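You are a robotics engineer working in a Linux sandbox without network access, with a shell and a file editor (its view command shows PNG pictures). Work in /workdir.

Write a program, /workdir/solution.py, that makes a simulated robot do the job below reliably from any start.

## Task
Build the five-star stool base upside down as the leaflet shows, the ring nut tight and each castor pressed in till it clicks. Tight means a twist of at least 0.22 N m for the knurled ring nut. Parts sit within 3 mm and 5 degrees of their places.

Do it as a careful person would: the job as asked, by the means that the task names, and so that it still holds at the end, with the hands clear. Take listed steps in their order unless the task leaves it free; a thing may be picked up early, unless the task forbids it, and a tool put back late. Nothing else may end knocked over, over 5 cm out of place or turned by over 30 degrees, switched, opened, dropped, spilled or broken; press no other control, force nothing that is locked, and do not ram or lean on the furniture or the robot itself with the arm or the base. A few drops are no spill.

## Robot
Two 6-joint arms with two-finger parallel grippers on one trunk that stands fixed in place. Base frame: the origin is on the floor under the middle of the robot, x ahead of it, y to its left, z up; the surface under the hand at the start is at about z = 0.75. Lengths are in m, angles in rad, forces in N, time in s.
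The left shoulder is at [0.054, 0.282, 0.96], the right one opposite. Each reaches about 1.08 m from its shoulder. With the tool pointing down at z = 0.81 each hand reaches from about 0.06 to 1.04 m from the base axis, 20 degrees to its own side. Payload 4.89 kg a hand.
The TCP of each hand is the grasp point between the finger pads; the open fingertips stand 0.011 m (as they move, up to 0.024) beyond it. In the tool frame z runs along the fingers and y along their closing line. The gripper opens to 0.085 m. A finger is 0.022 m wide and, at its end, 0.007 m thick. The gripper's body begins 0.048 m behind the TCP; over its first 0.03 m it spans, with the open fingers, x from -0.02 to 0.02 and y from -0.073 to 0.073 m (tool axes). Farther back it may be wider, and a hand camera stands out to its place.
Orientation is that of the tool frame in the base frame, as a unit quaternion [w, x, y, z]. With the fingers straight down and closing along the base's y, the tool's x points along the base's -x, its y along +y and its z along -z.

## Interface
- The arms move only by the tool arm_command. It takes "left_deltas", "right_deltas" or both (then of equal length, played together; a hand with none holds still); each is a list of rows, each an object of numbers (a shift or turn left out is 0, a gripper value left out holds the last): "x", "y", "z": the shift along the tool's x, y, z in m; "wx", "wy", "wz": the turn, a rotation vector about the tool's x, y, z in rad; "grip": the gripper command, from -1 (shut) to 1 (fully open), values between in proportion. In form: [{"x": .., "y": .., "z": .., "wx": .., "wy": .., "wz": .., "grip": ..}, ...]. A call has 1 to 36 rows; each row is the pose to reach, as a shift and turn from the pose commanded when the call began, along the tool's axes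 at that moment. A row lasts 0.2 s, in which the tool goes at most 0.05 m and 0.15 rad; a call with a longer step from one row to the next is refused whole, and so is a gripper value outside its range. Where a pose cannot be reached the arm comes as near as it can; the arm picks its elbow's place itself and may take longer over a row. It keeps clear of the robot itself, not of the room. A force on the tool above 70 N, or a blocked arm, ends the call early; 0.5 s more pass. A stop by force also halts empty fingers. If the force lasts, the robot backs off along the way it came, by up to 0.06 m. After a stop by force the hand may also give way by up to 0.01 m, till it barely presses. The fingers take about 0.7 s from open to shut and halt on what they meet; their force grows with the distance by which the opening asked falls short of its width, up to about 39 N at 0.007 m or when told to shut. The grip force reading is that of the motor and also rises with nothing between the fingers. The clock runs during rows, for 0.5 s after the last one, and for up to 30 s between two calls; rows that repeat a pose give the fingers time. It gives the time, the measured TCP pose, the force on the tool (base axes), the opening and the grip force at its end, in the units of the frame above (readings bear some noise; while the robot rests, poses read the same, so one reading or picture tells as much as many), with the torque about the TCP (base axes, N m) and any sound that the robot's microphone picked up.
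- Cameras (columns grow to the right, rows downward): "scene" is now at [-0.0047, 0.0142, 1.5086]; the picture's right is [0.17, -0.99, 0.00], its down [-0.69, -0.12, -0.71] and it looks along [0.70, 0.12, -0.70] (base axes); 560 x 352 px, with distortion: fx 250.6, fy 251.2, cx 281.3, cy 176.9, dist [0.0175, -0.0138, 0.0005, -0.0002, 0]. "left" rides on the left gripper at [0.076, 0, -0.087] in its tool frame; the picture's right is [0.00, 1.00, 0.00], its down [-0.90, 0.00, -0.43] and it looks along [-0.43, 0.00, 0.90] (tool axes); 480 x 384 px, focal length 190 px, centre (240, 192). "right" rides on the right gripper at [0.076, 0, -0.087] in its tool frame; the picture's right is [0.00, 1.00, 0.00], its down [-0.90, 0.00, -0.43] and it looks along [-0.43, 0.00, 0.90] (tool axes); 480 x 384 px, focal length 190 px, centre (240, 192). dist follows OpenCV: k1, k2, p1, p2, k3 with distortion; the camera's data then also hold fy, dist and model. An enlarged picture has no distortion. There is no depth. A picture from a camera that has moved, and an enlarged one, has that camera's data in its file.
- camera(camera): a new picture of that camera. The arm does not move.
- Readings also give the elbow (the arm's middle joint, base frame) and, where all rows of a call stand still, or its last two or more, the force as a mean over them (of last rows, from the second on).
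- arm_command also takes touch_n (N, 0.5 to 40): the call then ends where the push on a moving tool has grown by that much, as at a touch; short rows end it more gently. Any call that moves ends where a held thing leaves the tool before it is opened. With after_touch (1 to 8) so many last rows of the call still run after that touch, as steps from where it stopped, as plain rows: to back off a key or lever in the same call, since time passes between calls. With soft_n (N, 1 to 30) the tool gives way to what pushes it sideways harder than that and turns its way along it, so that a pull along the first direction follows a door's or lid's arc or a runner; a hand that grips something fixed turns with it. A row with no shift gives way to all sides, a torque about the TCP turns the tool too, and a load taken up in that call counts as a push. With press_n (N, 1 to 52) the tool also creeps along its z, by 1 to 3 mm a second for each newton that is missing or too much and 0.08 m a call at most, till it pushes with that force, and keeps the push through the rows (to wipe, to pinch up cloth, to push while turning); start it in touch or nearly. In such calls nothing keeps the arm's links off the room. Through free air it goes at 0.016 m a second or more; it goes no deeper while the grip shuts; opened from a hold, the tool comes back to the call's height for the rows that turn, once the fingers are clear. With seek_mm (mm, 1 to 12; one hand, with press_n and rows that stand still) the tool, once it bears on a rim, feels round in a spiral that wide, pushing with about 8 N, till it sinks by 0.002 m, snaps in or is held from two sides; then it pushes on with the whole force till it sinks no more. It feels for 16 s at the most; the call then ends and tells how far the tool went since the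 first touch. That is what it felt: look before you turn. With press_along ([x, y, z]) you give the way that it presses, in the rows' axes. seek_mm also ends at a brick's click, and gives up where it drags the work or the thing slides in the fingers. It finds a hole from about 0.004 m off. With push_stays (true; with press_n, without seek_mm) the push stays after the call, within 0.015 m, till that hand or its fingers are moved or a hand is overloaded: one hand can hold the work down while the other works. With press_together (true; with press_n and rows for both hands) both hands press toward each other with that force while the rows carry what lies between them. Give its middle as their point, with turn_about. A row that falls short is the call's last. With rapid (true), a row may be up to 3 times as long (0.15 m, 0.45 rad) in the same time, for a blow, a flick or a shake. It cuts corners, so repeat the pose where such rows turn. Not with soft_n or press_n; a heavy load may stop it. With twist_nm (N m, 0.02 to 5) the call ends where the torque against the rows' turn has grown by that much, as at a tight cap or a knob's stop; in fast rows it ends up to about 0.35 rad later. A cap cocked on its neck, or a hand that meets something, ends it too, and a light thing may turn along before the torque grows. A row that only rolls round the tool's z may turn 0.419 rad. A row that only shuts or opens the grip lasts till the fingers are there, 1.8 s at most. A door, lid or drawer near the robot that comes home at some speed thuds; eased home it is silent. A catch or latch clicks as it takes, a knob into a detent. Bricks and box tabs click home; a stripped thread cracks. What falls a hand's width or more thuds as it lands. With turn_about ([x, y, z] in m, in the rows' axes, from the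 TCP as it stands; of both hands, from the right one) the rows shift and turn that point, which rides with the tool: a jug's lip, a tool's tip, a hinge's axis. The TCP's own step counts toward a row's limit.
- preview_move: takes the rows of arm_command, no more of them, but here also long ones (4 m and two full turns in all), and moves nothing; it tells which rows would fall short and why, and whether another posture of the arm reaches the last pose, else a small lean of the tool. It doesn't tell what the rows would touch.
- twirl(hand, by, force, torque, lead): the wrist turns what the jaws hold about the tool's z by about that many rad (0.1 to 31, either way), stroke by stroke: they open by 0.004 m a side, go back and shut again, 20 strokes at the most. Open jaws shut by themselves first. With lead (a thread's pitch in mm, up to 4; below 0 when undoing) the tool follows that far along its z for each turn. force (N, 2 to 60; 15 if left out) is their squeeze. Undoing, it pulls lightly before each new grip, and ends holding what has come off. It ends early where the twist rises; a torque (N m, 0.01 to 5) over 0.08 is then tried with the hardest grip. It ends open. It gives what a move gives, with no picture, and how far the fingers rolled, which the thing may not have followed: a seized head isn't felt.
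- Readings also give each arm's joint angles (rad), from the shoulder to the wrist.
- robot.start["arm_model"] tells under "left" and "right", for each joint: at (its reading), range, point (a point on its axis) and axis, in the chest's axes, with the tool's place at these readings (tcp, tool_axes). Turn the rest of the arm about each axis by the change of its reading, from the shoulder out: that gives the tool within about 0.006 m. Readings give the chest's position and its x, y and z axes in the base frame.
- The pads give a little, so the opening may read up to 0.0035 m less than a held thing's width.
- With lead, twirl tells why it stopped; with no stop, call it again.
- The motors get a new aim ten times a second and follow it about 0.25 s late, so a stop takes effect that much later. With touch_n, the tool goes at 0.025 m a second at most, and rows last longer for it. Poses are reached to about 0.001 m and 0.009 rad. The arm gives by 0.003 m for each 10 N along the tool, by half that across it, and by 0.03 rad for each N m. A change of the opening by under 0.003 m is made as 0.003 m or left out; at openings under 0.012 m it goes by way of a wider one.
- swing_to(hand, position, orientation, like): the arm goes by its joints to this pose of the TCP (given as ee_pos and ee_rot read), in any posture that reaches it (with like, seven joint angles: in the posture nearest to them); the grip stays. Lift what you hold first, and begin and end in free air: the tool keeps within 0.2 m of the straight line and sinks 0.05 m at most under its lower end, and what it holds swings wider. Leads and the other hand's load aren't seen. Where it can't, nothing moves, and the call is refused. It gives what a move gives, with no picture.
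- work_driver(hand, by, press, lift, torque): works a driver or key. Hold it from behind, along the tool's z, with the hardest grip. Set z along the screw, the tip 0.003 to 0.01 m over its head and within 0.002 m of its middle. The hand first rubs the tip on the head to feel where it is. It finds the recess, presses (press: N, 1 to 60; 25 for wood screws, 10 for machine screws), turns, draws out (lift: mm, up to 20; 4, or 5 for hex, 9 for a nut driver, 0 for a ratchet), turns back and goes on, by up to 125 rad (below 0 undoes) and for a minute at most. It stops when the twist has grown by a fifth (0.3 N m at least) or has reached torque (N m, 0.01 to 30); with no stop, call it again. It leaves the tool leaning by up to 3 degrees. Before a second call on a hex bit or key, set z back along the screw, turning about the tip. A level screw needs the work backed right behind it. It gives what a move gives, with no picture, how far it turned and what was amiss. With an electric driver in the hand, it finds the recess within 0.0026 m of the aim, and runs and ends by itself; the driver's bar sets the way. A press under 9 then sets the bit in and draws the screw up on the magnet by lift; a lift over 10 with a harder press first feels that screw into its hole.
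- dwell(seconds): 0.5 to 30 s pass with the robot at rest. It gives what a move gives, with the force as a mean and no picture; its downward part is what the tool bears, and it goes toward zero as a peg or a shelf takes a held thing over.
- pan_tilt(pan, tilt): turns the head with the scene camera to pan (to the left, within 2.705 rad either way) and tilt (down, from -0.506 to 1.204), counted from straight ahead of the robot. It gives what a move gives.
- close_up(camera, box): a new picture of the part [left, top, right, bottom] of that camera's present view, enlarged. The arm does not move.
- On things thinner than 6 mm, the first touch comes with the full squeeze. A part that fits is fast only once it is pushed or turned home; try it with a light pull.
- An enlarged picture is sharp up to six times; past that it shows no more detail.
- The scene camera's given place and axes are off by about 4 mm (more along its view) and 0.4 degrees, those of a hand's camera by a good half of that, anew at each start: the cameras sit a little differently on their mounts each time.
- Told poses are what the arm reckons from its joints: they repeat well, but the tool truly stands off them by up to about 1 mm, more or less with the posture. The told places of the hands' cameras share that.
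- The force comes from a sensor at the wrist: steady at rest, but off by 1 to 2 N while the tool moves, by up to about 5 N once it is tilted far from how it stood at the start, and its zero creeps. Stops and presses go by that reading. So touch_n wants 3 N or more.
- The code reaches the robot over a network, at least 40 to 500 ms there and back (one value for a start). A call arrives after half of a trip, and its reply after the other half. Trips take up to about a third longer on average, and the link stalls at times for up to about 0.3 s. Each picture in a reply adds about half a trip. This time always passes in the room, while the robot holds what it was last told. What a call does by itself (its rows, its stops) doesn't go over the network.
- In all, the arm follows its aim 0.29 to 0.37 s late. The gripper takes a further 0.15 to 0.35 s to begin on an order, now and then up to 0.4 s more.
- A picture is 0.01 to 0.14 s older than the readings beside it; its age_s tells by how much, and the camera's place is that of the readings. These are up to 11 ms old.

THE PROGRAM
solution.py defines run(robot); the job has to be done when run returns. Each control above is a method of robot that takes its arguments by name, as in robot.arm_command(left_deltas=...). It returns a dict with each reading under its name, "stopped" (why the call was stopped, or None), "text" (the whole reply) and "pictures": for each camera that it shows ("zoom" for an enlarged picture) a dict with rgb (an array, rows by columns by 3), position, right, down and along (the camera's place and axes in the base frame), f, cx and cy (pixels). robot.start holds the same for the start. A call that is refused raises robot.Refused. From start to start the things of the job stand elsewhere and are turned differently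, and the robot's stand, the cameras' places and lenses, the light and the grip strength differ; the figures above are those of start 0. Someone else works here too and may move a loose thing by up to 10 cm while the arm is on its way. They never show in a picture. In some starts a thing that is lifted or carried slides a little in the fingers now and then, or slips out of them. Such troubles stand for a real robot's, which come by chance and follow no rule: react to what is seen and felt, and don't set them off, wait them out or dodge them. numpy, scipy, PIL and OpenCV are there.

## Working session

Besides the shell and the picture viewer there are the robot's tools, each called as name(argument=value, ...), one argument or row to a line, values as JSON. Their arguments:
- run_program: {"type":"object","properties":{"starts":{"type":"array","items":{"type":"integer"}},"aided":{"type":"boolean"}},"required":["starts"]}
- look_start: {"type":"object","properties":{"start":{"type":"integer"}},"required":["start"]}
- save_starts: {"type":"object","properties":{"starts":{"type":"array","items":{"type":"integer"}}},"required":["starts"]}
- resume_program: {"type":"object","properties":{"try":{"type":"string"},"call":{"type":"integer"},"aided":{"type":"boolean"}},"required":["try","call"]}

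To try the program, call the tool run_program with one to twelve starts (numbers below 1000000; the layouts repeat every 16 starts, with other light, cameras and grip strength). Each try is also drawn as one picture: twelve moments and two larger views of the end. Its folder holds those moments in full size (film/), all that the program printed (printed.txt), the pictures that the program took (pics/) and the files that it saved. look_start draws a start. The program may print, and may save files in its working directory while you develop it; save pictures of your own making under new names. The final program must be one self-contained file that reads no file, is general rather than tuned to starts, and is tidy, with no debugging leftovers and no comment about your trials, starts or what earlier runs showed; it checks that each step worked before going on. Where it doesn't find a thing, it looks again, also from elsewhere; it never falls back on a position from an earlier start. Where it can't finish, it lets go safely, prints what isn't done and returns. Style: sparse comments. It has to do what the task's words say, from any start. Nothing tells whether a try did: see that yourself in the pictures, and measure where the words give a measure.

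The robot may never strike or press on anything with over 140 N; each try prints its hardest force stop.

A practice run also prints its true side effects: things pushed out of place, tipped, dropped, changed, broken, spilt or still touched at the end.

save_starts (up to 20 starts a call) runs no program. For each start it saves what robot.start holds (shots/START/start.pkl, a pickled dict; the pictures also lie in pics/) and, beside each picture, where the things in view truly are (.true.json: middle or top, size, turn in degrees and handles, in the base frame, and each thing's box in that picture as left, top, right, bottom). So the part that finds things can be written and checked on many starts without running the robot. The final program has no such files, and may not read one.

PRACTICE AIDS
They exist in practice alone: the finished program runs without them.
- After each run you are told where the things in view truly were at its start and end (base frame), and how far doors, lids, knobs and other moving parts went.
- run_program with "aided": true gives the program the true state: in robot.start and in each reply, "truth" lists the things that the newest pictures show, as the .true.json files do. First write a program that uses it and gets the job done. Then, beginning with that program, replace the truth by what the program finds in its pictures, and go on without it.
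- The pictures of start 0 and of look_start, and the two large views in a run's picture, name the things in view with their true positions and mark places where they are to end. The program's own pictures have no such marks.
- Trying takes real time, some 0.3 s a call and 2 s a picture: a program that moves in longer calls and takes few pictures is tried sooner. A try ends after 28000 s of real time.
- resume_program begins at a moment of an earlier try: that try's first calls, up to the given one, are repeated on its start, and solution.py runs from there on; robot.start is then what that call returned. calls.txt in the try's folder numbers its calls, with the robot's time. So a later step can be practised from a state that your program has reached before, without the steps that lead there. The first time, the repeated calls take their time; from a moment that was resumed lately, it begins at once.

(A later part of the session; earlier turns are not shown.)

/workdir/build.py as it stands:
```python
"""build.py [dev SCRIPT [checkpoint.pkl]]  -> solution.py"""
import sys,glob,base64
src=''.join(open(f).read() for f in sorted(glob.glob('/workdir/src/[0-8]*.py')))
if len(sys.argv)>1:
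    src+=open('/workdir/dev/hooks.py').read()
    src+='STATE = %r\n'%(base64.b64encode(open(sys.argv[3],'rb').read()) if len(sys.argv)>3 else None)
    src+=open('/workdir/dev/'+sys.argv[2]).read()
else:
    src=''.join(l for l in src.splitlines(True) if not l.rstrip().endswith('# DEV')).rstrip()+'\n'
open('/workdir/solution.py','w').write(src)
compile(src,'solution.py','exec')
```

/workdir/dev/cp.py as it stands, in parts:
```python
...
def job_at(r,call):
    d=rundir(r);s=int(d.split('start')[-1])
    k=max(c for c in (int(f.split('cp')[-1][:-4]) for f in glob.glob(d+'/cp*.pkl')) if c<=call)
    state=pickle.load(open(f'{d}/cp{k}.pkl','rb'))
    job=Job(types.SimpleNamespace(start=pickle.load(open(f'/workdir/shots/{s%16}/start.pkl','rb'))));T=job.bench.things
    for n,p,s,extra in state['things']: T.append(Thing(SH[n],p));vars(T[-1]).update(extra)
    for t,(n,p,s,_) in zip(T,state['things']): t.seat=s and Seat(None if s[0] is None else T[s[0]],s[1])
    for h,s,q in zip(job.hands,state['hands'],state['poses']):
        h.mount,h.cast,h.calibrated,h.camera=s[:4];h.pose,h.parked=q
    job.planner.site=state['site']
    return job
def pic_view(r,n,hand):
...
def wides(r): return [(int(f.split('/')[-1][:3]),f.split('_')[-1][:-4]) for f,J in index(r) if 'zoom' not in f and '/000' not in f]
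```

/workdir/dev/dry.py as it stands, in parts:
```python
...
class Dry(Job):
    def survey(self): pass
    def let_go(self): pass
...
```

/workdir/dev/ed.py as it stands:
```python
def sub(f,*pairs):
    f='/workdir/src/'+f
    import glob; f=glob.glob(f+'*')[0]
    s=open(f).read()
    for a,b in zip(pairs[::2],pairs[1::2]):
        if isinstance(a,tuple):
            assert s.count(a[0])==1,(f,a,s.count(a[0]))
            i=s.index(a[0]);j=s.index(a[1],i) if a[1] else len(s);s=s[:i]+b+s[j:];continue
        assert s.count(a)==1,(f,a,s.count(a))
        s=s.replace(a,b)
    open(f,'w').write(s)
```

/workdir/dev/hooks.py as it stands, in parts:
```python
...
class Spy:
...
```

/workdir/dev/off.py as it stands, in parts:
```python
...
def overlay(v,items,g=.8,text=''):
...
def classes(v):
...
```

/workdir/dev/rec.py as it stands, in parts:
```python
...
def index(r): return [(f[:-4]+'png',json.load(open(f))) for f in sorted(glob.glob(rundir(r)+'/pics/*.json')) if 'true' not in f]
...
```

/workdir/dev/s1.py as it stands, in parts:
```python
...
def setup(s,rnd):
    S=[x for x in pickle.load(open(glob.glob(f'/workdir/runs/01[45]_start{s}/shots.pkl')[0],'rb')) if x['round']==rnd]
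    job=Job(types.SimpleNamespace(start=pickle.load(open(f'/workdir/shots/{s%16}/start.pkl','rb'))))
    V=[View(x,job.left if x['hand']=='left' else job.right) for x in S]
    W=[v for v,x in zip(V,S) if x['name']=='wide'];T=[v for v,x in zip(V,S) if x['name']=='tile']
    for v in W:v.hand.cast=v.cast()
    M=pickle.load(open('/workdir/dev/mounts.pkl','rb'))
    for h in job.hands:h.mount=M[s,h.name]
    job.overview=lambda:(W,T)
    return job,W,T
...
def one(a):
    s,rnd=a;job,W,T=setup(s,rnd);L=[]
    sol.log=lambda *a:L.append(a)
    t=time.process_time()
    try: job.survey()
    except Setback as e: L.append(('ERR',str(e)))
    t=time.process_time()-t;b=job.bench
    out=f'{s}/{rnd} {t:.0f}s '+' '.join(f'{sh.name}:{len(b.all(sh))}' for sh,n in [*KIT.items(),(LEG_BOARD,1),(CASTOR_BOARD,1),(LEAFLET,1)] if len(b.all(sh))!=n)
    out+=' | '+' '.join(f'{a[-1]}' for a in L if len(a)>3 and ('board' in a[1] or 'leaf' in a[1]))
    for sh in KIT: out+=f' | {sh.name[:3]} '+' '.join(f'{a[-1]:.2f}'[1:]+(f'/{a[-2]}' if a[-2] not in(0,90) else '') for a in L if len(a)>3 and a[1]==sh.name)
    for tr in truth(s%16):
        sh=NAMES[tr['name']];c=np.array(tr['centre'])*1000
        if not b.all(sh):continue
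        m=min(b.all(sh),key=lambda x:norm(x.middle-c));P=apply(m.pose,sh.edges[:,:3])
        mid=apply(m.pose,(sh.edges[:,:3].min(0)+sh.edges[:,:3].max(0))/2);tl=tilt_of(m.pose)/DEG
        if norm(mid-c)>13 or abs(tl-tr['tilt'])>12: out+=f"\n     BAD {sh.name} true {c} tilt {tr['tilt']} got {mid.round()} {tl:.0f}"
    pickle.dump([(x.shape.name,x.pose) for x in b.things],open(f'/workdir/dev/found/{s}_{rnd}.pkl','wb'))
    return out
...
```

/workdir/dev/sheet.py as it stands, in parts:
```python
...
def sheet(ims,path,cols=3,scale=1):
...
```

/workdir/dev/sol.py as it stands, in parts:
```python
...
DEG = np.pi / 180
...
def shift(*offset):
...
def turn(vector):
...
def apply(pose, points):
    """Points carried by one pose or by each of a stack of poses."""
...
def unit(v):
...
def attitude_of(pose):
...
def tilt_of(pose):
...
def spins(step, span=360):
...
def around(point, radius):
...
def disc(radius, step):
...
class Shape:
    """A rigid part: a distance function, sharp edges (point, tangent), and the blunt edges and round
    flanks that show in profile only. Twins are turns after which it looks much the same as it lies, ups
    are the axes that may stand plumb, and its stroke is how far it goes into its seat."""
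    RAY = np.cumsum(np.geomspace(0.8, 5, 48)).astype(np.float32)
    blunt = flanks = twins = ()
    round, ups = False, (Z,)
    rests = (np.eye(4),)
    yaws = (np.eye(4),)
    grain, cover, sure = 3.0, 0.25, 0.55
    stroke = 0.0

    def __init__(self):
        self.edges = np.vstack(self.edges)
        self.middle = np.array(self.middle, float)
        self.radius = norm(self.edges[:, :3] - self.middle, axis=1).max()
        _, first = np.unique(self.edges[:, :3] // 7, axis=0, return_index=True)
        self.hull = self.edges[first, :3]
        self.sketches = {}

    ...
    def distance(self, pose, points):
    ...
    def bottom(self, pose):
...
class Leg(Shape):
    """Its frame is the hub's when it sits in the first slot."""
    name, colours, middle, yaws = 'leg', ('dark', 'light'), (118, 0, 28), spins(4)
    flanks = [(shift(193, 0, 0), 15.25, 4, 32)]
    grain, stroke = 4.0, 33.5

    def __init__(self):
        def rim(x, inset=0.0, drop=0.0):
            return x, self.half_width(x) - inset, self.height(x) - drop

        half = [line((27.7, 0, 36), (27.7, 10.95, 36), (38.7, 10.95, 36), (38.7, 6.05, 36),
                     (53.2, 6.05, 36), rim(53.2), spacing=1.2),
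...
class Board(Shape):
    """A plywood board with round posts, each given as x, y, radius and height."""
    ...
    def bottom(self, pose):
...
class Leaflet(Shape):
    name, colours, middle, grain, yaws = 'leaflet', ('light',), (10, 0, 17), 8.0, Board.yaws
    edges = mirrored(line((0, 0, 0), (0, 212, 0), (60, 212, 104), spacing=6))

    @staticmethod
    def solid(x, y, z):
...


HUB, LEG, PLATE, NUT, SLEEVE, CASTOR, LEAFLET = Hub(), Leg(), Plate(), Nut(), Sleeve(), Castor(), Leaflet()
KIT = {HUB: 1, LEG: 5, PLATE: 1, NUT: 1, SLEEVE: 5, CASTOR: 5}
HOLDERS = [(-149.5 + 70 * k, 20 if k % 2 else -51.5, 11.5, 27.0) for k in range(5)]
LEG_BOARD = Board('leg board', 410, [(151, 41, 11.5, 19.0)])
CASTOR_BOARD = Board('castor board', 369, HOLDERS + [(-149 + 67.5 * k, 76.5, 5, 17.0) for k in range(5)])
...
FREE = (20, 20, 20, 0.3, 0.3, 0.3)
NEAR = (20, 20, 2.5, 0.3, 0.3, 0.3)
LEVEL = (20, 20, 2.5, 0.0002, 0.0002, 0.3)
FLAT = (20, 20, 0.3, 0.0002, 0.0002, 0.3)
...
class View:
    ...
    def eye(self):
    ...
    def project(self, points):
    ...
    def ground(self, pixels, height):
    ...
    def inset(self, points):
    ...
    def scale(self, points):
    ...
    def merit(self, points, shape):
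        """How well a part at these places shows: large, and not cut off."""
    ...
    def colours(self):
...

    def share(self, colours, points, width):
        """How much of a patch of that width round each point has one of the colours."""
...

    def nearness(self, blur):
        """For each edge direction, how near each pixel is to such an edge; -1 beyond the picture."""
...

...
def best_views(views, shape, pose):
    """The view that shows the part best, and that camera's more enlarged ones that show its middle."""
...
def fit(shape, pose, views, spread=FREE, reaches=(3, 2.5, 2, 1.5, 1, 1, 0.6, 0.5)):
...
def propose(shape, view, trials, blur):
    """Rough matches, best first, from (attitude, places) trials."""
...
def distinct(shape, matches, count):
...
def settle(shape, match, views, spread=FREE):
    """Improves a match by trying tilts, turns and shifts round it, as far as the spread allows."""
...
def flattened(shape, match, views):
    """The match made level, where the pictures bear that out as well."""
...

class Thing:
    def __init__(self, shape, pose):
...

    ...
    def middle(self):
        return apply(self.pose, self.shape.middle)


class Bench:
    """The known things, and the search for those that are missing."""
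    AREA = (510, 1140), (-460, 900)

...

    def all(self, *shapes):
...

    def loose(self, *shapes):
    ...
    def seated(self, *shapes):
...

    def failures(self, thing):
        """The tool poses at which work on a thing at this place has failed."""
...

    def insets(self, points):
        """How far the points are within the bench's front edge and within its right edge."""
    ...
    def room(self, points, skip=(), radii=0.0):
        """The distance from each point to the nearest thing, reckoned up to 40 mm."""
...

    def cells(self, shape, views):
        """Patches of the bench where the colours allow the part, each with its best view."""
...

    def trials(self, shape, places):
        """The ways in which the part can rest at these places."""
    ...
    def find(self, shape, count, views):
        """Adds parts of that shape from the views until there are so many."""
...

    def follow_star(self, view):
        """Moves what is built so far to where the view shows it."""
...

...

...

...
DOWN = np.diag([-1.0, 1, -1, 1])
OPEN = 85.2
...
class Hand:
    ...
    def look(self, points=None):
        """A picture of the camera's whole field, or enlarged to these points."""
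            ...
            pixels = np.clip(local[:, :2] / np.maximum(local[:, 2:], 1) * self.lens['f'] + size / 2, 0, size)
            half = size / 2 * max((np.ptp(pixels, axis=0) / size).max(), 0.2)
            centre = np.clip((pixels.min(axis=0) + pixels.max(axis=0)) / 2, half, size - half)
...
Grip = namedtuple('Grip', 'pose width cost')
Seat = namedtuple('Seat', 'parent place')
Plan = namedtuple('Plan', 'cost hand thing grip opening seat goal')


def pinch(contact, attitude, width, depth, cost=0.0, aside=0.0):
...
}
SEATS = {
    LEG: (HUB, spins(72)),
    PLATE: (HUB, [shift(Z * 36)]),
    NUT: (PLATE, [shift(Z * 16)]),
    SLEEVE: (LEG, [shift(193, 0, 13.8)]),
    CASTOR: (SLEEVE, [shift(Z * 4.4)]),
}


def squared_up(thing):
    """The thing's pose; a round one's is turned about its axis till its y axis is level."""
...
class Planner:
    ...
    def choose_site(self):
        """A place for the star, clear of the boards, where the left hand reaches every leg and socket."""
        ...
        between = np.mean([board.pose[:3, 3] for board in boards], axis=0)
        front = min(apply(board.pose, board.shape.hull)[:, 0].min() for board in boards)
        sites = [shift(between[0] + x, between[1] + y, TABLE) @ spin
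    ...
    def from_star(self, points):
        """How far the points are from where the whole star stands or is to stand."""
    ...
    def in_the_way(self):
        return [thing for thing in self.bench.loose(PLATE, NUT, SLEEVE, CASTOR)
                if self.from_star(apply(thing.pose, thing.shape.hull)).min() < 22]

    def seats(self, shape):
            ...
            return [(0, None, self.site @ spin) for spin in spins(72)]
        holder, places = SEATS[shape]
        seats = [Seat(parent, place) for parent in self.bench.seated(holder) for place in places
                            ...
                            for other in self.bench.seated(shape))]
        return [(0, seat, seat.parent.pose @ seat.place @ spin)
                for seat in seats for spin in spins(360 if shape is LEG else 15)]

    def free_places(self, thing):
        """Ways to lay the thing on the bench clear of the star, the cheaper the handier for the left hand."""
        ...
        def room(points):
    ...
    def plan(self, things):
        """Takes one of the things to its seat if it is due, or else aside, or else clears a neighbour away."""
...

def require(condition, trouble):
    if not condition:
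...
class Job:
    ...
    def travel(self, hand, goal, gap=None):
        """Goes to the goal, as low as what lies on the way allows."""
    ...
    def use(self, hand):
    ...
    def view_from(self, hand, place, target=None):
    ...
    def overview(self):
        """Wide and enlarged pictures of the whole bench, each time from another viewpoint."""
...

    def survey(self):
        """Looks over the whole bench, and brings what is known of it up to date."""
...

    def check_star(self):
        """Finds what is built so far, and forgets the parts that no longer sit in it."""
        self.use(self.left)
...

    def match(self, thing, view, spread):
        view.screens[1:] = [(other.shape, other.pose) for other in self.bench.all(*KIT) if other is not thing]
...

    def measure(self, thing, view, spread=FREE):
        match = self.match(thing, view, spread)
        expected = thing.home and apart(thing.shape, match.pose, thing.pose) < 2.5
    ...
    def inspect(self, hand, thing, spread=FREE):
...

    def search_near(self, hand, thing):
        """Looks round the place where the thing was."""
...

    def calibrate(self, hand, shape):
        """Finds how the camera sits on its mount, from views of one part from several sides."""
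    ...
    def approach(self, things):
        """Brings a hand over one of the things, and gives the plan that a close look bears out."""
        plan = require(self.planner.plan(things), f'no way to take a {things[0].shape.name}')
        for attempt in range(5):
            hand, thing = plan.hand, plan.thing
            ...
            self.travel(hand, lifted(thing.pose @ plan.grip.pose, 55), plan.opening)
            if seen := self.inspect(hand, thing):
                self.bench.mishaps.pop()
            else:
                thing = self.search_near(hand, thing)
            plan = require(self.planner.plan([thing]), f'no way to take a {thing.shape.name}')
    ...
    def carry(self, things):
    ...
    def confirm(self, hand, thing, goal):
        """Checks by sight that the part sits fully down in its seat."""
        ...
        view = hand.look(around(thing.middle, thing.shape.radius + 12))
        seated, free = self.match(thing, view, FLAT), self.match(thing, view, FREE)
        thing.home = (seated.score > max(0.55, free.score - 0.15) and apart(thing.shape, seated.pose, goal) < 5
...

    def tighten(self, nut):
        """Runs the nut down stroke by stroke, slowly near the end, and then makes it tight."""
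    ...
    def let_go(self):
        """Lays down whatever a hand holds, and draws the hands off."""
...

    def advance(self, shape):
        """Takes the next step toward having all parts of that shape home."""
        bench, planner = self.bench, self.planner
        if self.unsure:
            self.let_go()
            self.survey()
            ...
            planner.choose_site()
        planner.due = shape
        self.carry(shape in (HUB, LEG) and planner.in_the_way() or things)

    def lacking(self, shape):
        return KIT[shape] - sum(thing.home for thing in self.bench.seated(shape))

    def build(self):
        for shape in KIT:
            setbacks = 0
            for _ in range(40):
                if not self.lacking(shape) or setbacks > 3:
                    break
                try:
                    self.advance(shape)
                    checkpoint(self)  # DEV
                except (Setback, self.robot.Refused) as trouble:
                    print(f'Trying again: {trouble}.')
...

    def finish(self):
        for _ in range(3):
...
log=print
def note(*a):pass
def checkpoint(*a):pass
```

View /workdir/pics/a.png

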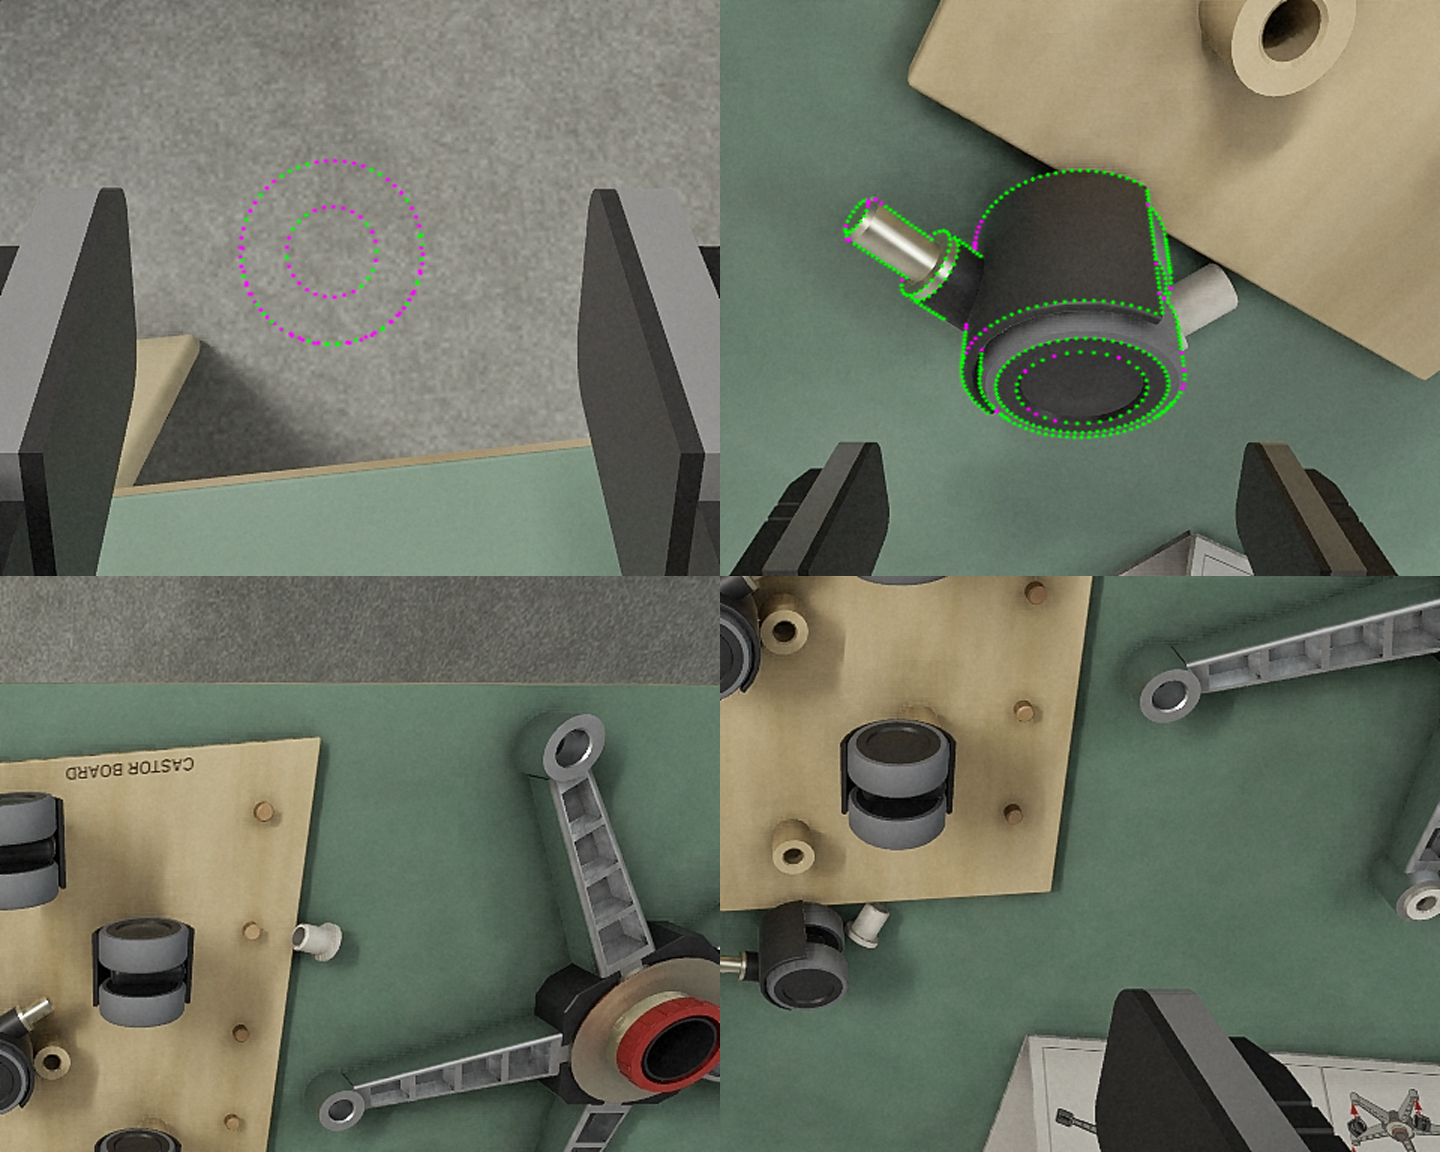

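```bash
cd /workdir/dev && export OMP_NUM_THREADS=1 OPENBLAS_NUM_THREADS=1 && grep -H "cand leaflet" ../runs/019*/log.txt | cut -c1-150 | awk -F: '{c[$1]++; if(c[$1]<5)print}'; cat > t2.py <<'EOF'
from cp import *
ims=[]
for r in ['019_start%d'%k for k in range(20,26)]:
    job=job_at(r,60);b=job.bench;old=[t.middle.round() for t in b.all(LEAFLET)]
    b.things=b.all(LEG_BOARD,CASTOR_BOARD)
    ww=wides(r)
    for pair in ww[:2],ww[2:4]:
        W=[pic_view(r,n,job.left if h=='left' else job.right) for n,h in pair]
        b.things=b.all(LEG_BOARD,CASTOR_BOARD);L=[]
        sol.log=lambda *a:L.append(a[2:])
        C=list(b.cells(LEAFLET,W))
        b.find(LEAFLET,1,W)
        print(r,old,[(W.index(v),len(p)) for v,p in C].__len__(),sum(len(p) for v,p in C),L[:2],[h.cast for h in job.hands])
    if len(ims)<12: ims+=[overlay(W[0],[(LEAFLET,t.pose) for t in b.all(LEAFLET)]),overlay(W[1],[(LEAFLET,t.pose) for t in b.all(LEAFLET)]),classes(W[0])]
sheet(ims,'/workdir/pics/a.png',3,.9)
EOF
python3 t2.py
```

```text
../runs/019_start20/log.txt:[12 t7 c4]   cand leaflet [1074.  167.  767.] 0 0.89
../runs/019_start20/log.txt:[44 t97 c49]   cand leaflet [1074.  193.  767.] 0 0.66
../runs/019_start21/log.txt:[12 t9 c3]   cand leaflet [1087.  207.  767.] 0 0.68
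../runs/019_start21/log.txt:[44 t114 c44]   cand leaflet [1056.  306.  767.] 0 0.63
../runs/019_start22/log.txt:[12 t6 c3]   cand leaflet [1102.  218.  767.] 0 0.73
../runs/019_start22/log.txt:[44 t95 c40]   cand leaflet [1094.  252.  767.] 0 0.48
../runs/019_start22/log.txt:[44 t95 c40]   cand leaflet [1096.  274.  767.] 0 0.48
../runs/019_start22/log.txt:[44 t95 c40]   cand leaflet [1087.  152.  767.] 0 0.44
../runs/019_start23/log.txt:[12 t7 c3]   cand leaflet [1068.   80.  767.] 0 0.95
../runs/019_start23/log.txt:[44 t100 c43]   cand leaflet [1071.   79.  767.] 0 0.95
../runs/019_start24/log.txt:[12 t7 c3]   cand leaflet [1062.  245.  767.] 0 0.89
../runs/019_start24/log.txt:[44 t108 c43]   cand leaflet [1063.  245.  767.] 0 0.94
../runs/019_start25/log.txt:[12 t6 c4]   cand leaflet [1067.  179.  767.] 0 0.8
../runs/019_start25/log.txt:[44 t96 c41]   cand leaflet [1082.  186.  767.] 0 0.94
019_start20 [array([1074.,  193.,  767.])] 10 730 [(array([1076.,  169.,  767.]), 0, np.float64(0.91))] [array([-0.  , -0.03]), array([-0.04, -0.  ])]
019_start20 [array([1074.,  193.,  767.])] 11 762 [(array([1074.,  193.,  767.]), 0, np.float64(0.65))] [array([-0.  , -0.03]), array([-0.04, -0.  ])]
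019_start21 [array([1056.,  306.,  767.])] 10 858 [(array([1088.,  220.,  767.]), 0, np.float64(0.66))] [array([ 0.  , -0.04]), array([-0.07, -0.01])]
019_start21 [array([1056.,  306.,  767.])] 11 848 [(array([1056.,  306.,  767.]), 0, np.float64(0.64))] [array([ 0.  , -0.04]), array([-0.07, -0.01])]
019_start22 [] 6 519 [(array([1091.,  218.,  767.]), 0, np.float64(0.94))] [array([-0.03, -0.03]), array([-0.02, -0.04])]
019_start22 [] 7 575 [(array([1094.,  252.,  767.]), 0, np.float64(0.48)), (array([1096.,  274.,  767.]), 0, np.float64(0.48))] [array([-0.03, -0.03]), array([-0.02, -0.04])]
019_start23 [array([1071.,   79.,  767.])] 13 911 [(array([1070.,   79.,  767.]), 0, np.float64(0.93))] [array([-0.01, -0.04]), array([ 0.02, -0.06])]
019_start23 [array([1071.,   79.,  767.])] 13 882 [(array([1071.,   79.,  767.]), 0, np.float64(0.95))] [array([-0.01, -0.04]), array([ 0.02, -0.06])]
019_start24 [array([1063.,  245.,  767.])] 11 746 [(array([1063.,  245.,  767.]), 0, np.float64(0.9))] [array([-0.01,  0.01]), array([-0.01,  0.  ])]
019_start24 [array([1063.,  245.,  767.])] 10 759 [(array([1063.,  245.,  767.]), 0, np.float64(0.92))] [array([-0.01,  0.01]), array([-0.01,  0.  ])]
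019_start25 [array([1082.,  186.,  767.])] 9 698 [(array([1071.,  167.,  767.]), 0, np.float64(0.75))] [array([ 0.01, -0.11]), array([ 0.02, -0.12])]
019_start25 [array([1082.,  186.,  767.])] 9 694 [(array([1082.,  185.,  767.]), 0, np.float64(0.95))] [array([ 0.01, -0.11]), array([ 0.02, -0.12])]
```

View /workdir/pics/a.png

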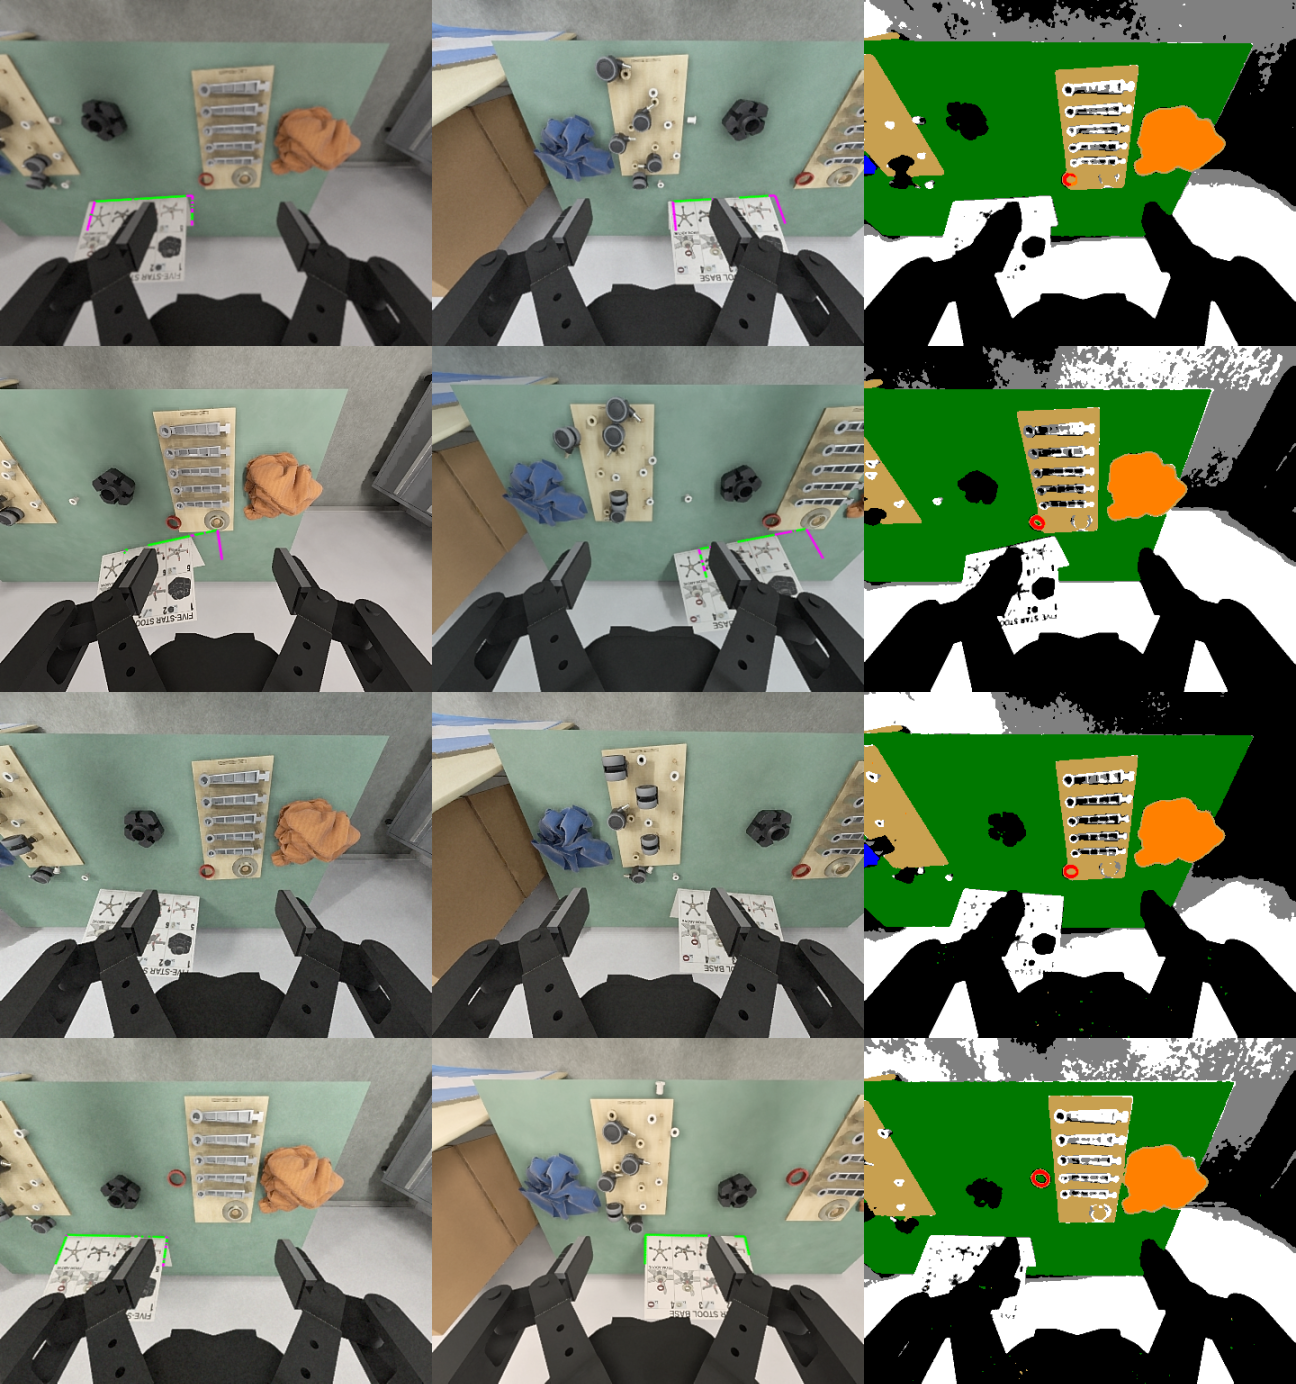

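```bash
cd /workdir/dev && export OMP_NUM_THREADS=1 OPENBLAS_NUM_THREADS=1 && cat > e1.py <<'EOF'
from ed import sub
sub('20',('''    """A rigid part:''','    RAY = '),'''    """A rigid part: a distance function, sharp edges (point, tangent), and the blunt edges and round
    flanks that show in profile only. It lies on the flat in one of its rests, and against other things in one
    of its tumbles. Twins are turns after which it looks much the same, ups are the axes that may stand
    plumb, and its stroke is how far it goes into its seat."""
''',
'''    rests = (np.eye(4),)
    yaws = (np.eye(4),)
    grain, cover, sure = 3.0, 0.25, 0.55
    stroke = 0.0
''','''    rests = yaws = (np.eye(4),)
    tumbles = [spin @ turn(Y * tilt * DEG) for tilt in range(0, 181, 20)
               for spin in spins(360 / (1 + int(17 * np.sin(tilt * DEG))))]
    grain, cover, stroke = 3.0, 0.25, 0.0
''',
'''    grain, stroke = 4.0, 33.5
''','''    tumbles = [turn(Y * pitch * DEG) @ turn(X * roll * DEG) for pitch in (0, -9, 9) for roll in range(0, 360, 45)]
    grain, stroke = 4.0, 33.5
''',
'''    name, colours, middle, grain, yaws = 'leaflet', ('light',), (10, 0, 17), 8.0, Board.yaws
''','''    name, colours, middle, yaws = 'leaflet', ('light',), (10, 0, 17), Board.yaws
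    grain, cover = 8.0, -1.0
''',
'''HOLDERS = ''','''SEATS = {
    HUB: (None, []),
    LEG: (HUB, spins(72)),
    PLATE: (HUB, [shift(Z * 36)]),
    NUT: (PLATE, [shift(Z * 16)]),
    SLEEVE: (LEG, [shift(193, 0, 13.8)]),
    CASTOR: (SLEEVE, [shift(Z * 4.4)]),
}
HOLDERS = ''')
sub('30',('    def share(self','    def nearness'),'''    def share(self, shape, points, known=(), width=None):
        """How much of a patch round each point has the part's colours, apart from the known things."""
        mask = np.any([self.colours[c] for c in shape.colours], axis=0).astype(np.float32)
        for thing in known:
            cv2.fillConvexPoly(mask, cv2.convexHull(np.int32(self.project(thing.hull))), 0)
        side = int((width or min(2 * shape.radius, 56)) * self.scale(points.mean(axis=0))) | 1
        u, v = np.clip(np.rint(self.project(points)), 0, self.size - 1).astype(int).T
        return cv2.blur(mask, (min(side, 999),) * 2)[v, u]

''')
sub('40','class Thing:','''Seat = namedtuple('Seat', 'parent place')


class Thing:''',
'''        return apply(self.pose, self.shape.middle)
''','''        return apply(self.pose, self.shape.middle)

    @property
    def hull(self):
        return apply(self.pose, self.shape.hull)
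''',"AREA = (510, 1140), (-460, 900)","AREA = (480, 1160), (-600, 950)",
'''    def failures(self''','''    def open_seats(self, shape):
        holder, places = SEATS[shape]
        return [Seat(parent, place) for parent in self.seated(holder) for place in places
                if not any(other.seat.parent is parent and other.seat.place is place for other in self.seated(shape))]

    def failures(self''',
('    def cells(self','    def follow_star'),'''    def cells(self, shape, views, effort):
        """Patches of the bench where the colours allow the part, each with its best view."""
        grid = np.meshgrid(*(np.arange(*span, shape.grain) for span in self.AREA), 0.0)
        places = np.stack(grid, axis=-1).reshape(-1, 3)
        if not isinstance(shape, Board):
            front, right = self.insets(places)
            places = places[(front > (420 if shape is LEAFLET else 0)) & (right > 0)]
        places[:, 2] = self.floor(places) - shape.bottom(shape.rests[0] @ shift(-shape.middle))
        known = self.all(*KIT) if effort < 2 else ()
        choice = np.argmax([view.merit(places, shape) for view in views], axis=0)
        for k, view in enumerate(views):
            mine = places[(choice == k) & (view.inset(places) > 8)]
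            if len(mine):
                mine = mine[(view.share(shape, mine, known) > shape.cover * (0.7 if effort else 1))
                            & (view.share(shape, mine, known, 5 * shape.radius) < 0.7)]
            for other in self.all(LEAFLET if shape in KIT else LEG_BOARD):
                mine = mine[other.shape.distance(other.pose, mine) > 1.6 * shape.grain]
            labels = (mine[:, :2] // (16 * shape.grain)) @ (1000, 1)
            for label in np.unique(labels):
                yield view, mine[labels == label]

    def searches(self, shape, views, effort):
        """Views, each with (attitude, places) trials. More effort takes in tumbled and half hidden parts."""
        rests = shape.tumbles if effort else shape.rests
        heights = [-shape.bottom(rest @ shift(-shape.middle)) + (0, 4, 25)[effort] for rest in rests]
        for view, places in self.cells(shape, views, effort):
            pixels, floor = view.project(places), self.floor(places)[:, None]
            levels = [view.ground(pixels, floor + height) for height in heights]
            yield view, [(yaw @ rest, raised) for rest, raised in zip(rests, levels) for yaw in shape.yaws]
        for berth in self.berths(shape) if shape in KIT and not effort else ():
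            poses = [berth @ yaw for yaw in shape.yaws] if shape is CASTOR else [berth]
            yield best_views(views, shape, berth)[0], [(attitude_of(pose), apply(pose, shape.middle) + disc(6, 2))
                                                       for pose in poses]

    def berths(self, shape):
        """The poses in which a seat or a holder can keep the part."""
        holders = [board.pose @ shift(x, y, 12) for board in self.all(CASTOR_BOARD) for x, y, *_ in HOLDERS]
        return [seat.parent.pose @ seat.place for seat in self.open_seats(shape)] + holders * (shape is CASTOR)

    def rested(self, shape, pose, eye):
        """The pose slid along the line of sight to where the part bears on something."""
        steps = np.arange(-70, 50)[:, None] * unit(apply(pose, shape.middle) - eye)
        free = self.room(apply(pose, shape.hull) + steps[:, None]).min(axis=1) > -1
        return shift(min(steps[:-1][free[:-1] & ~free[1:]], key=norm, default=0 * Z)) @ pose

    def find(self, shape, count, views, effort=0):
        """Adds parts of that shape from the views until there are so many."""
        missing = count - len(self.all(shape))
        if not missing:
            return True
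        rough = [match for view, trials in self.searches(shape, views, effort)
                 for match in distinct(shape, propose(shape, view, trials, 0.5 * shape.grain), 2)]
        reaches = shape.grain * np.array([1.3, 1, 0.8, 0.6, 0.5, 0.4, 0.3, 0.2])
        fine = []
        for pose, _ in sorted(rough, key=lambda match: -match.score)[:12 + 8 * missing]:
            seen = best_views(views, shape, pose)
            pose = self.rested(shape, pose, seen[0].eye) if effort else pose
            pose, score = fit(shape, pose, seen, NEAR if shape in KIT else FLAT, reaches)
            thing = Thing(shape, pose)
            if score > (0.35 if shape in KIT else 0.55) and seen[0].share(shape, thing.middle[None]) > 0.6 * shape.cover:
                fine.append((score - 0.05 * len(self.failures(thing)), thing, seen[0].hand))
        looks = missing + 5
        for score, thing, hand in sorted(fine, key=lambda entry: -entry[0]):
            if looks and len(self.all(shape)) < count and self.vacant(thing):
                looks -= 1
                log('  cand', effort, shape.name, thing.middle.round(), round(tilt_of(thing.pose) / DEG), round(score, 2))  # DEV
                if shape not in KIT or self.verify(thing, hand):
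                    self.things.append(thing)
        return len(self.all(shape)) == count

    def verify(self, thing, hand):
        """Whether an enlarged picture bears out a newly found part."""
        thing.pose, score = self.match(thing, hand.look(around(thing.middle, thing.shape.radius + 20)), NEAR)
        return score > 0.62 + 0.04 * min(len(self.failures(thing)), 3) and self.vacant(thing)

    def match(self, thing, view, spread):
        view.screens[1:] = [(other.shape, other.pose) for other in self.all(*KIT) if other is not thing]
        match = settle(thing.shape, fit(thing.shape, thing.pose, [view], spread), [view], spread)
        if spread in (FREE, NEAR) and thing is not view.hand.load:
            match = flattened(thing.shape, match, [view])
        note(thing, view, match)  # DEV
        return match

    def vacant(self, thing):
        """Whether the part keeps out of all others."""
        return all(np.mean(other.shape.distance(other.pose, thing.hull) < -1) < 0.2
                   and (other.shape is not thing.shape or norm(other.middle - thing.middle) > min(0.8 * thing.shape.radius, 24))
                   for other in self.all(*KIT) if other is not thing)

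''')
sub('50',"max(), 0.2)","max(), 0.17)")
sub('60',"Seat = namedtuple('Seat', 'parent place')\n","",('SEATS = {','def squared_up'),'\n\n',
('        holder, places = SEATS[shape]','    def free_places'),'''        return [(0, seat, seat.parent.pose @ seat.place @ spin)
                for seat in self.bench.open_seats(shape) for spin in spins(360 if shape is LEG else 15)]

''',"apply(board.pose, board.shape.hull)[:, 0]","board.hull[:, 0]",
'''        return [thing for thing in self.bench.loose(PLATE, NUT, SLEEVE, CASTOR)
                if self.from_star(apply(thing.pose, thing.shape.hull)).min() < 22]''',
'''        return [thing for thing in self.bench.loose(PLATE, NUT, SLEEVE, CASTOR) if self.from_star(thing.hull).min() < 22]''')
sub('70',('    def survey(self','    def check_star'),'''    def survey(self, counts):
        """Looks over the whole bench, forgets the parts that have gone, and finds so many of each."""
        bench, (wide, tiles) = self.bench, self.overview()
        for shape in LEG_BOARD, CASTOR_BOARD:
            require(bench.find(shape, 1, wide), f'the {shape.name} was not found')
        bench.find(LEAFLET, 1, wide)
        for thing in bench.loose(*KIT):
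            if fit(thing.shape, thing.pose, best_views(tiles + wide, thing.shape, thing.pose), LEVEL).score < 0.7:
                bench.things.remove(thing)
        for effort, shape in product(range(3), sorted(counts, key=lambda shape: -shape.radius)):
            if effort < 2 or shape is self.planner.due and not bench.loose(shape):
                bench.find(shape, counts[shape], tiles + wide, effort)

''','''"""Finds what is built so far, and forgets the parts that no longer sit in it."""''','''"""Finds again what is built so far."""''',
('    def match(self','    def measure'),'',
"        match = self.match(thing, view, spread)","        match = self.bench.match(thing, view, spread)",
"self.match(thing, view, FLAT), self.match(thing, view, FREE)","(self.bench.match(thing, view, spread) for spread in (FLAT, FREE))",
('    def search_near','    def calibrate'),'''    def search_near(self, thing):
        """Looks round the place where the thing was, and gives what it finds of that kind."""
        hand = min(self.hands, key=lambda hand: norm(thing.middle - hand.base) + 150 * hand.parked)
        shape, count = thing.shape, len(self.bench.all(thing.shape))
        self.use(hand)
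        self.view_from(hand, thing.middle + (-110, 0, 330), thing.middle)
        self.bench.things.remove(thing)
        views = [hand.look(thing.middle + disc(130 + shape.radius, 20))]
        require(any(self.bench.find(shape, count, views, effort) for effort in range(3)),
                f'a {shape.name} is not where it was')
        return self.bench.things[-1]

''',
"""        plan = require(self.planner.plan(things), f'no way to take a {things[0].shape.name}')
""","""        plan = require(self.planner.plan(things) or self.planner.plan([self.search_near(things[0])]),
                       f'no way to take a {things[0].shape.name}')
""","if seen := self.inspect(hand, thing):","if seen := self.inspect(hand, thing) and self.bench.vacant(thing):",
"self.search_near(hand, thing)","self.search_near(thing)",
'''    def tighten(self, nut):''','''    def recheck(self, thing):
        """Takes a close look at a part that seems to sit in its seat."""
        hand, goal = self.left, thing.seat.parent.pose @ thing.seat.place
        tool = shift(apply(goal, thing.shape.middle) + Z * 70) @ turn(Z * len(self.bench.failures(thing))) @ DOWN
        self.use(hand)
        self.travel(hand, tool, OPEN)
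        self.confirm(hand, thing, goal)

    def tighten(self, nut):''',
('''        if self.unsure:
            self.let_go()''','    def lacking'),'''        planner.due = shape
        if self.unsure:
            self.take_stock()
        for thing, seat in product(bench.loose(shape), bench.open_seats(shape)):
            if seems_seated(thing, seat) and len(bench.failures(thing)) < 2:
                thing.seat = seat
                bench.mishaps.append(shift(thing.middle))
        for thing in bench.seated(shape):
            if not thing.home:
                return {NUT: self.tighten, CASTOR: self.regrip}.get(shape, self.recheck)(thing)
        things = require(bench.loose(shape), f'a {shape.name} was not found')
        if shape is HUB:
            planner.choose_site()
        self.carry(shape in (HUB, LEG) and planner.in_the_way() or things)

''',
'''    def advance(self, shape):''','''    def take_stock(self):
        self.let_go()
        if not self.left.calibrated:
            self.survey({HUB: 1, CASTOR: 3})
            self.calibrate(self.right, CASTOR)
            self.calibrate(self.left, HUB)
            self.bench.things.clear()
        if self.bench.seated(HUB):
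            self.check_star()
        self.survey(KIT)
        self.unsure = False

    def advance(self, shape):''',
('''            setbacks = 0
''','    def finish'),'''            setbacks = []
            for _ in range(50):
                lacking = self.lacking(shape)
                if not lacking or setbacks.count(lacking) > 5:
                    break
                try:
                    self.advance(shape)
                    checkpoint(self)  # DEV
                except (Setback, self.robot.Refused) as trouble:
                    print(f'Trying again: {trouble}.')
                    log('SETBACK', trouble)  # DEV
                    self.unsure = True
                    setbacks.append(lacking)
            if self.lacking(shape):
                break

''',
'''def require(condition''','''def seems_seated(thing, seat):
    error = inv(seat.parent.pose @ seat.place) @ thing.pose
    return (norm(error[:2, 3]) < 7 and error[2, 3] < 7 and tilt_of(error) < 12 * DEG
            and (thing.shape is not LEG or error[0, 0] > 0.99))


def require(condition''')
sub('40',"        if not missing:","        if missing < 1:")
EOF
python3 e1.py; cat > surv.py <<'EOF'
def run(robot):
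    t = time.time(); job = Job(Spy(robot)); job.planner.due = HUB
    for k in range(3):
        try:
            job.take_stock(); break
        except Setback as e: log('SETBACK', e)
    checkpoint(job); log('HAVE', [len(job.bench.all(s)) for s in (*KIT, LEAFLET)])
    log('END real', time.time() - t)
EOF
cd .. && python3 build.py dev surv.py && sed -i 's/t.seat=s and Seat(None if s\[0\] is None else T\[s\[0\]\],s\[1\])/t.seat=s and Seat(None if s[0] is None else T[s[0]],next((p for p in SEATS[t.shape][1] if np.allclose(p,s[1])),s[1]))/' dev/cp.py && grep -n "SEATS" dev/cp.py | cut -c1-60
```

```text
9:    for t,(n,p,s,_) in zip(T,state['things']): t.seat=s an
```

```bash
cd /workdir/dev && export OMP_NUM_THREADS=1 OPENBLAS_NUM_THREADS=1 && sed -i 's/    job.overview=lambda:(W,T)/    job.overview=lambda:(W,T);job.planner.due=CASTOR\n    import copy\n    def look(p,h):\n        v=max([v for v in T+W if v.hand is h],key=lambda v:v.merit(p.mean(0),CASTOR));v.gradient,v.noise;v=copy.copy(v);v.screens=[(Gripper(OPEN),v.told@inv(h.camera))];return v\n    for h in job.hands:h.look=lambda p,h=h:look(p,h)/; s/try: job.survey()/try: job.survey(KIT)/; s/sol.log=lambda \*a:L.append(a)/sol.log=lambda *a:L.append(a[1:])/' s1.py && sed -i 's/def survey(self): pass/def survey(self,c): pass\n    def check_star(self): pass/' dry.py && time python3 s1.py 22 24 26 28
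```

```text
22/0 28s  | 0.94 0.77 0.97 | hub .88 | leg .91/1 .90/3 .89/1 .86/1 .84 | ret .93/1 | rin .95/1 | sle .97 .97/1 .91 .87/1 .78/80 | cas .96/4 .96/2 .89/4 .69 .67/89
24/0 24s  | 0.84 0.79 0.93 | hub .93/1 | leg .91/3 .90/1 .88/1 .87/1 .83/2 | ret .60/3 | rin .52/3 | sle .91/2 .88/79 .87/2 .84/1 .78/1 | cas .87/3 .77 .77 .70 .65/88
     BAD sleeve true [722.   0. 771.] tilt 0 got [725.   3. 771.] 21
     BAD castor true [549. -72. 778.] tilt 88 got [531. -61. 777.] 92
26/0 90s castor:4 | 0.96 0.84 0.94 | hub .94 | leg .89/6 .85/2 .85/1 .84/1 .83/2 | ret .91/1 | rin .88/10 | sle .93/9 .92/1 .91/8 .85/1 .83 | cas .76/92 .76/89 .74 .61/91 .55/107 .54/110 .53/109 .51/73 .50/87 .48/93 .55/98 .53/96 .51/4 .49/41 .49/82 .47/78
     BAD sleeve true [684. -10. 771.] tilt 0 got [686.  -7. 771.] 16
     BAD castor true [ 574. -241.  777.] tilt 68 got [ 618. -116.  783.] 90
28/0 24s  | 0.97 0.8 0.97 | hub .82/1 | leg .83/5 .83/4 .80/12 .77 .71/1 | ret .92/1 | rin .93/1 | sle .95/1 .92/1 .92/79 .87/1 .83/1 | cas .84/3 .81 .80/91 .79/89 .50/104 .47/89
real	1m56.214s
user	2m46.315s
sys	0m1.371s
```

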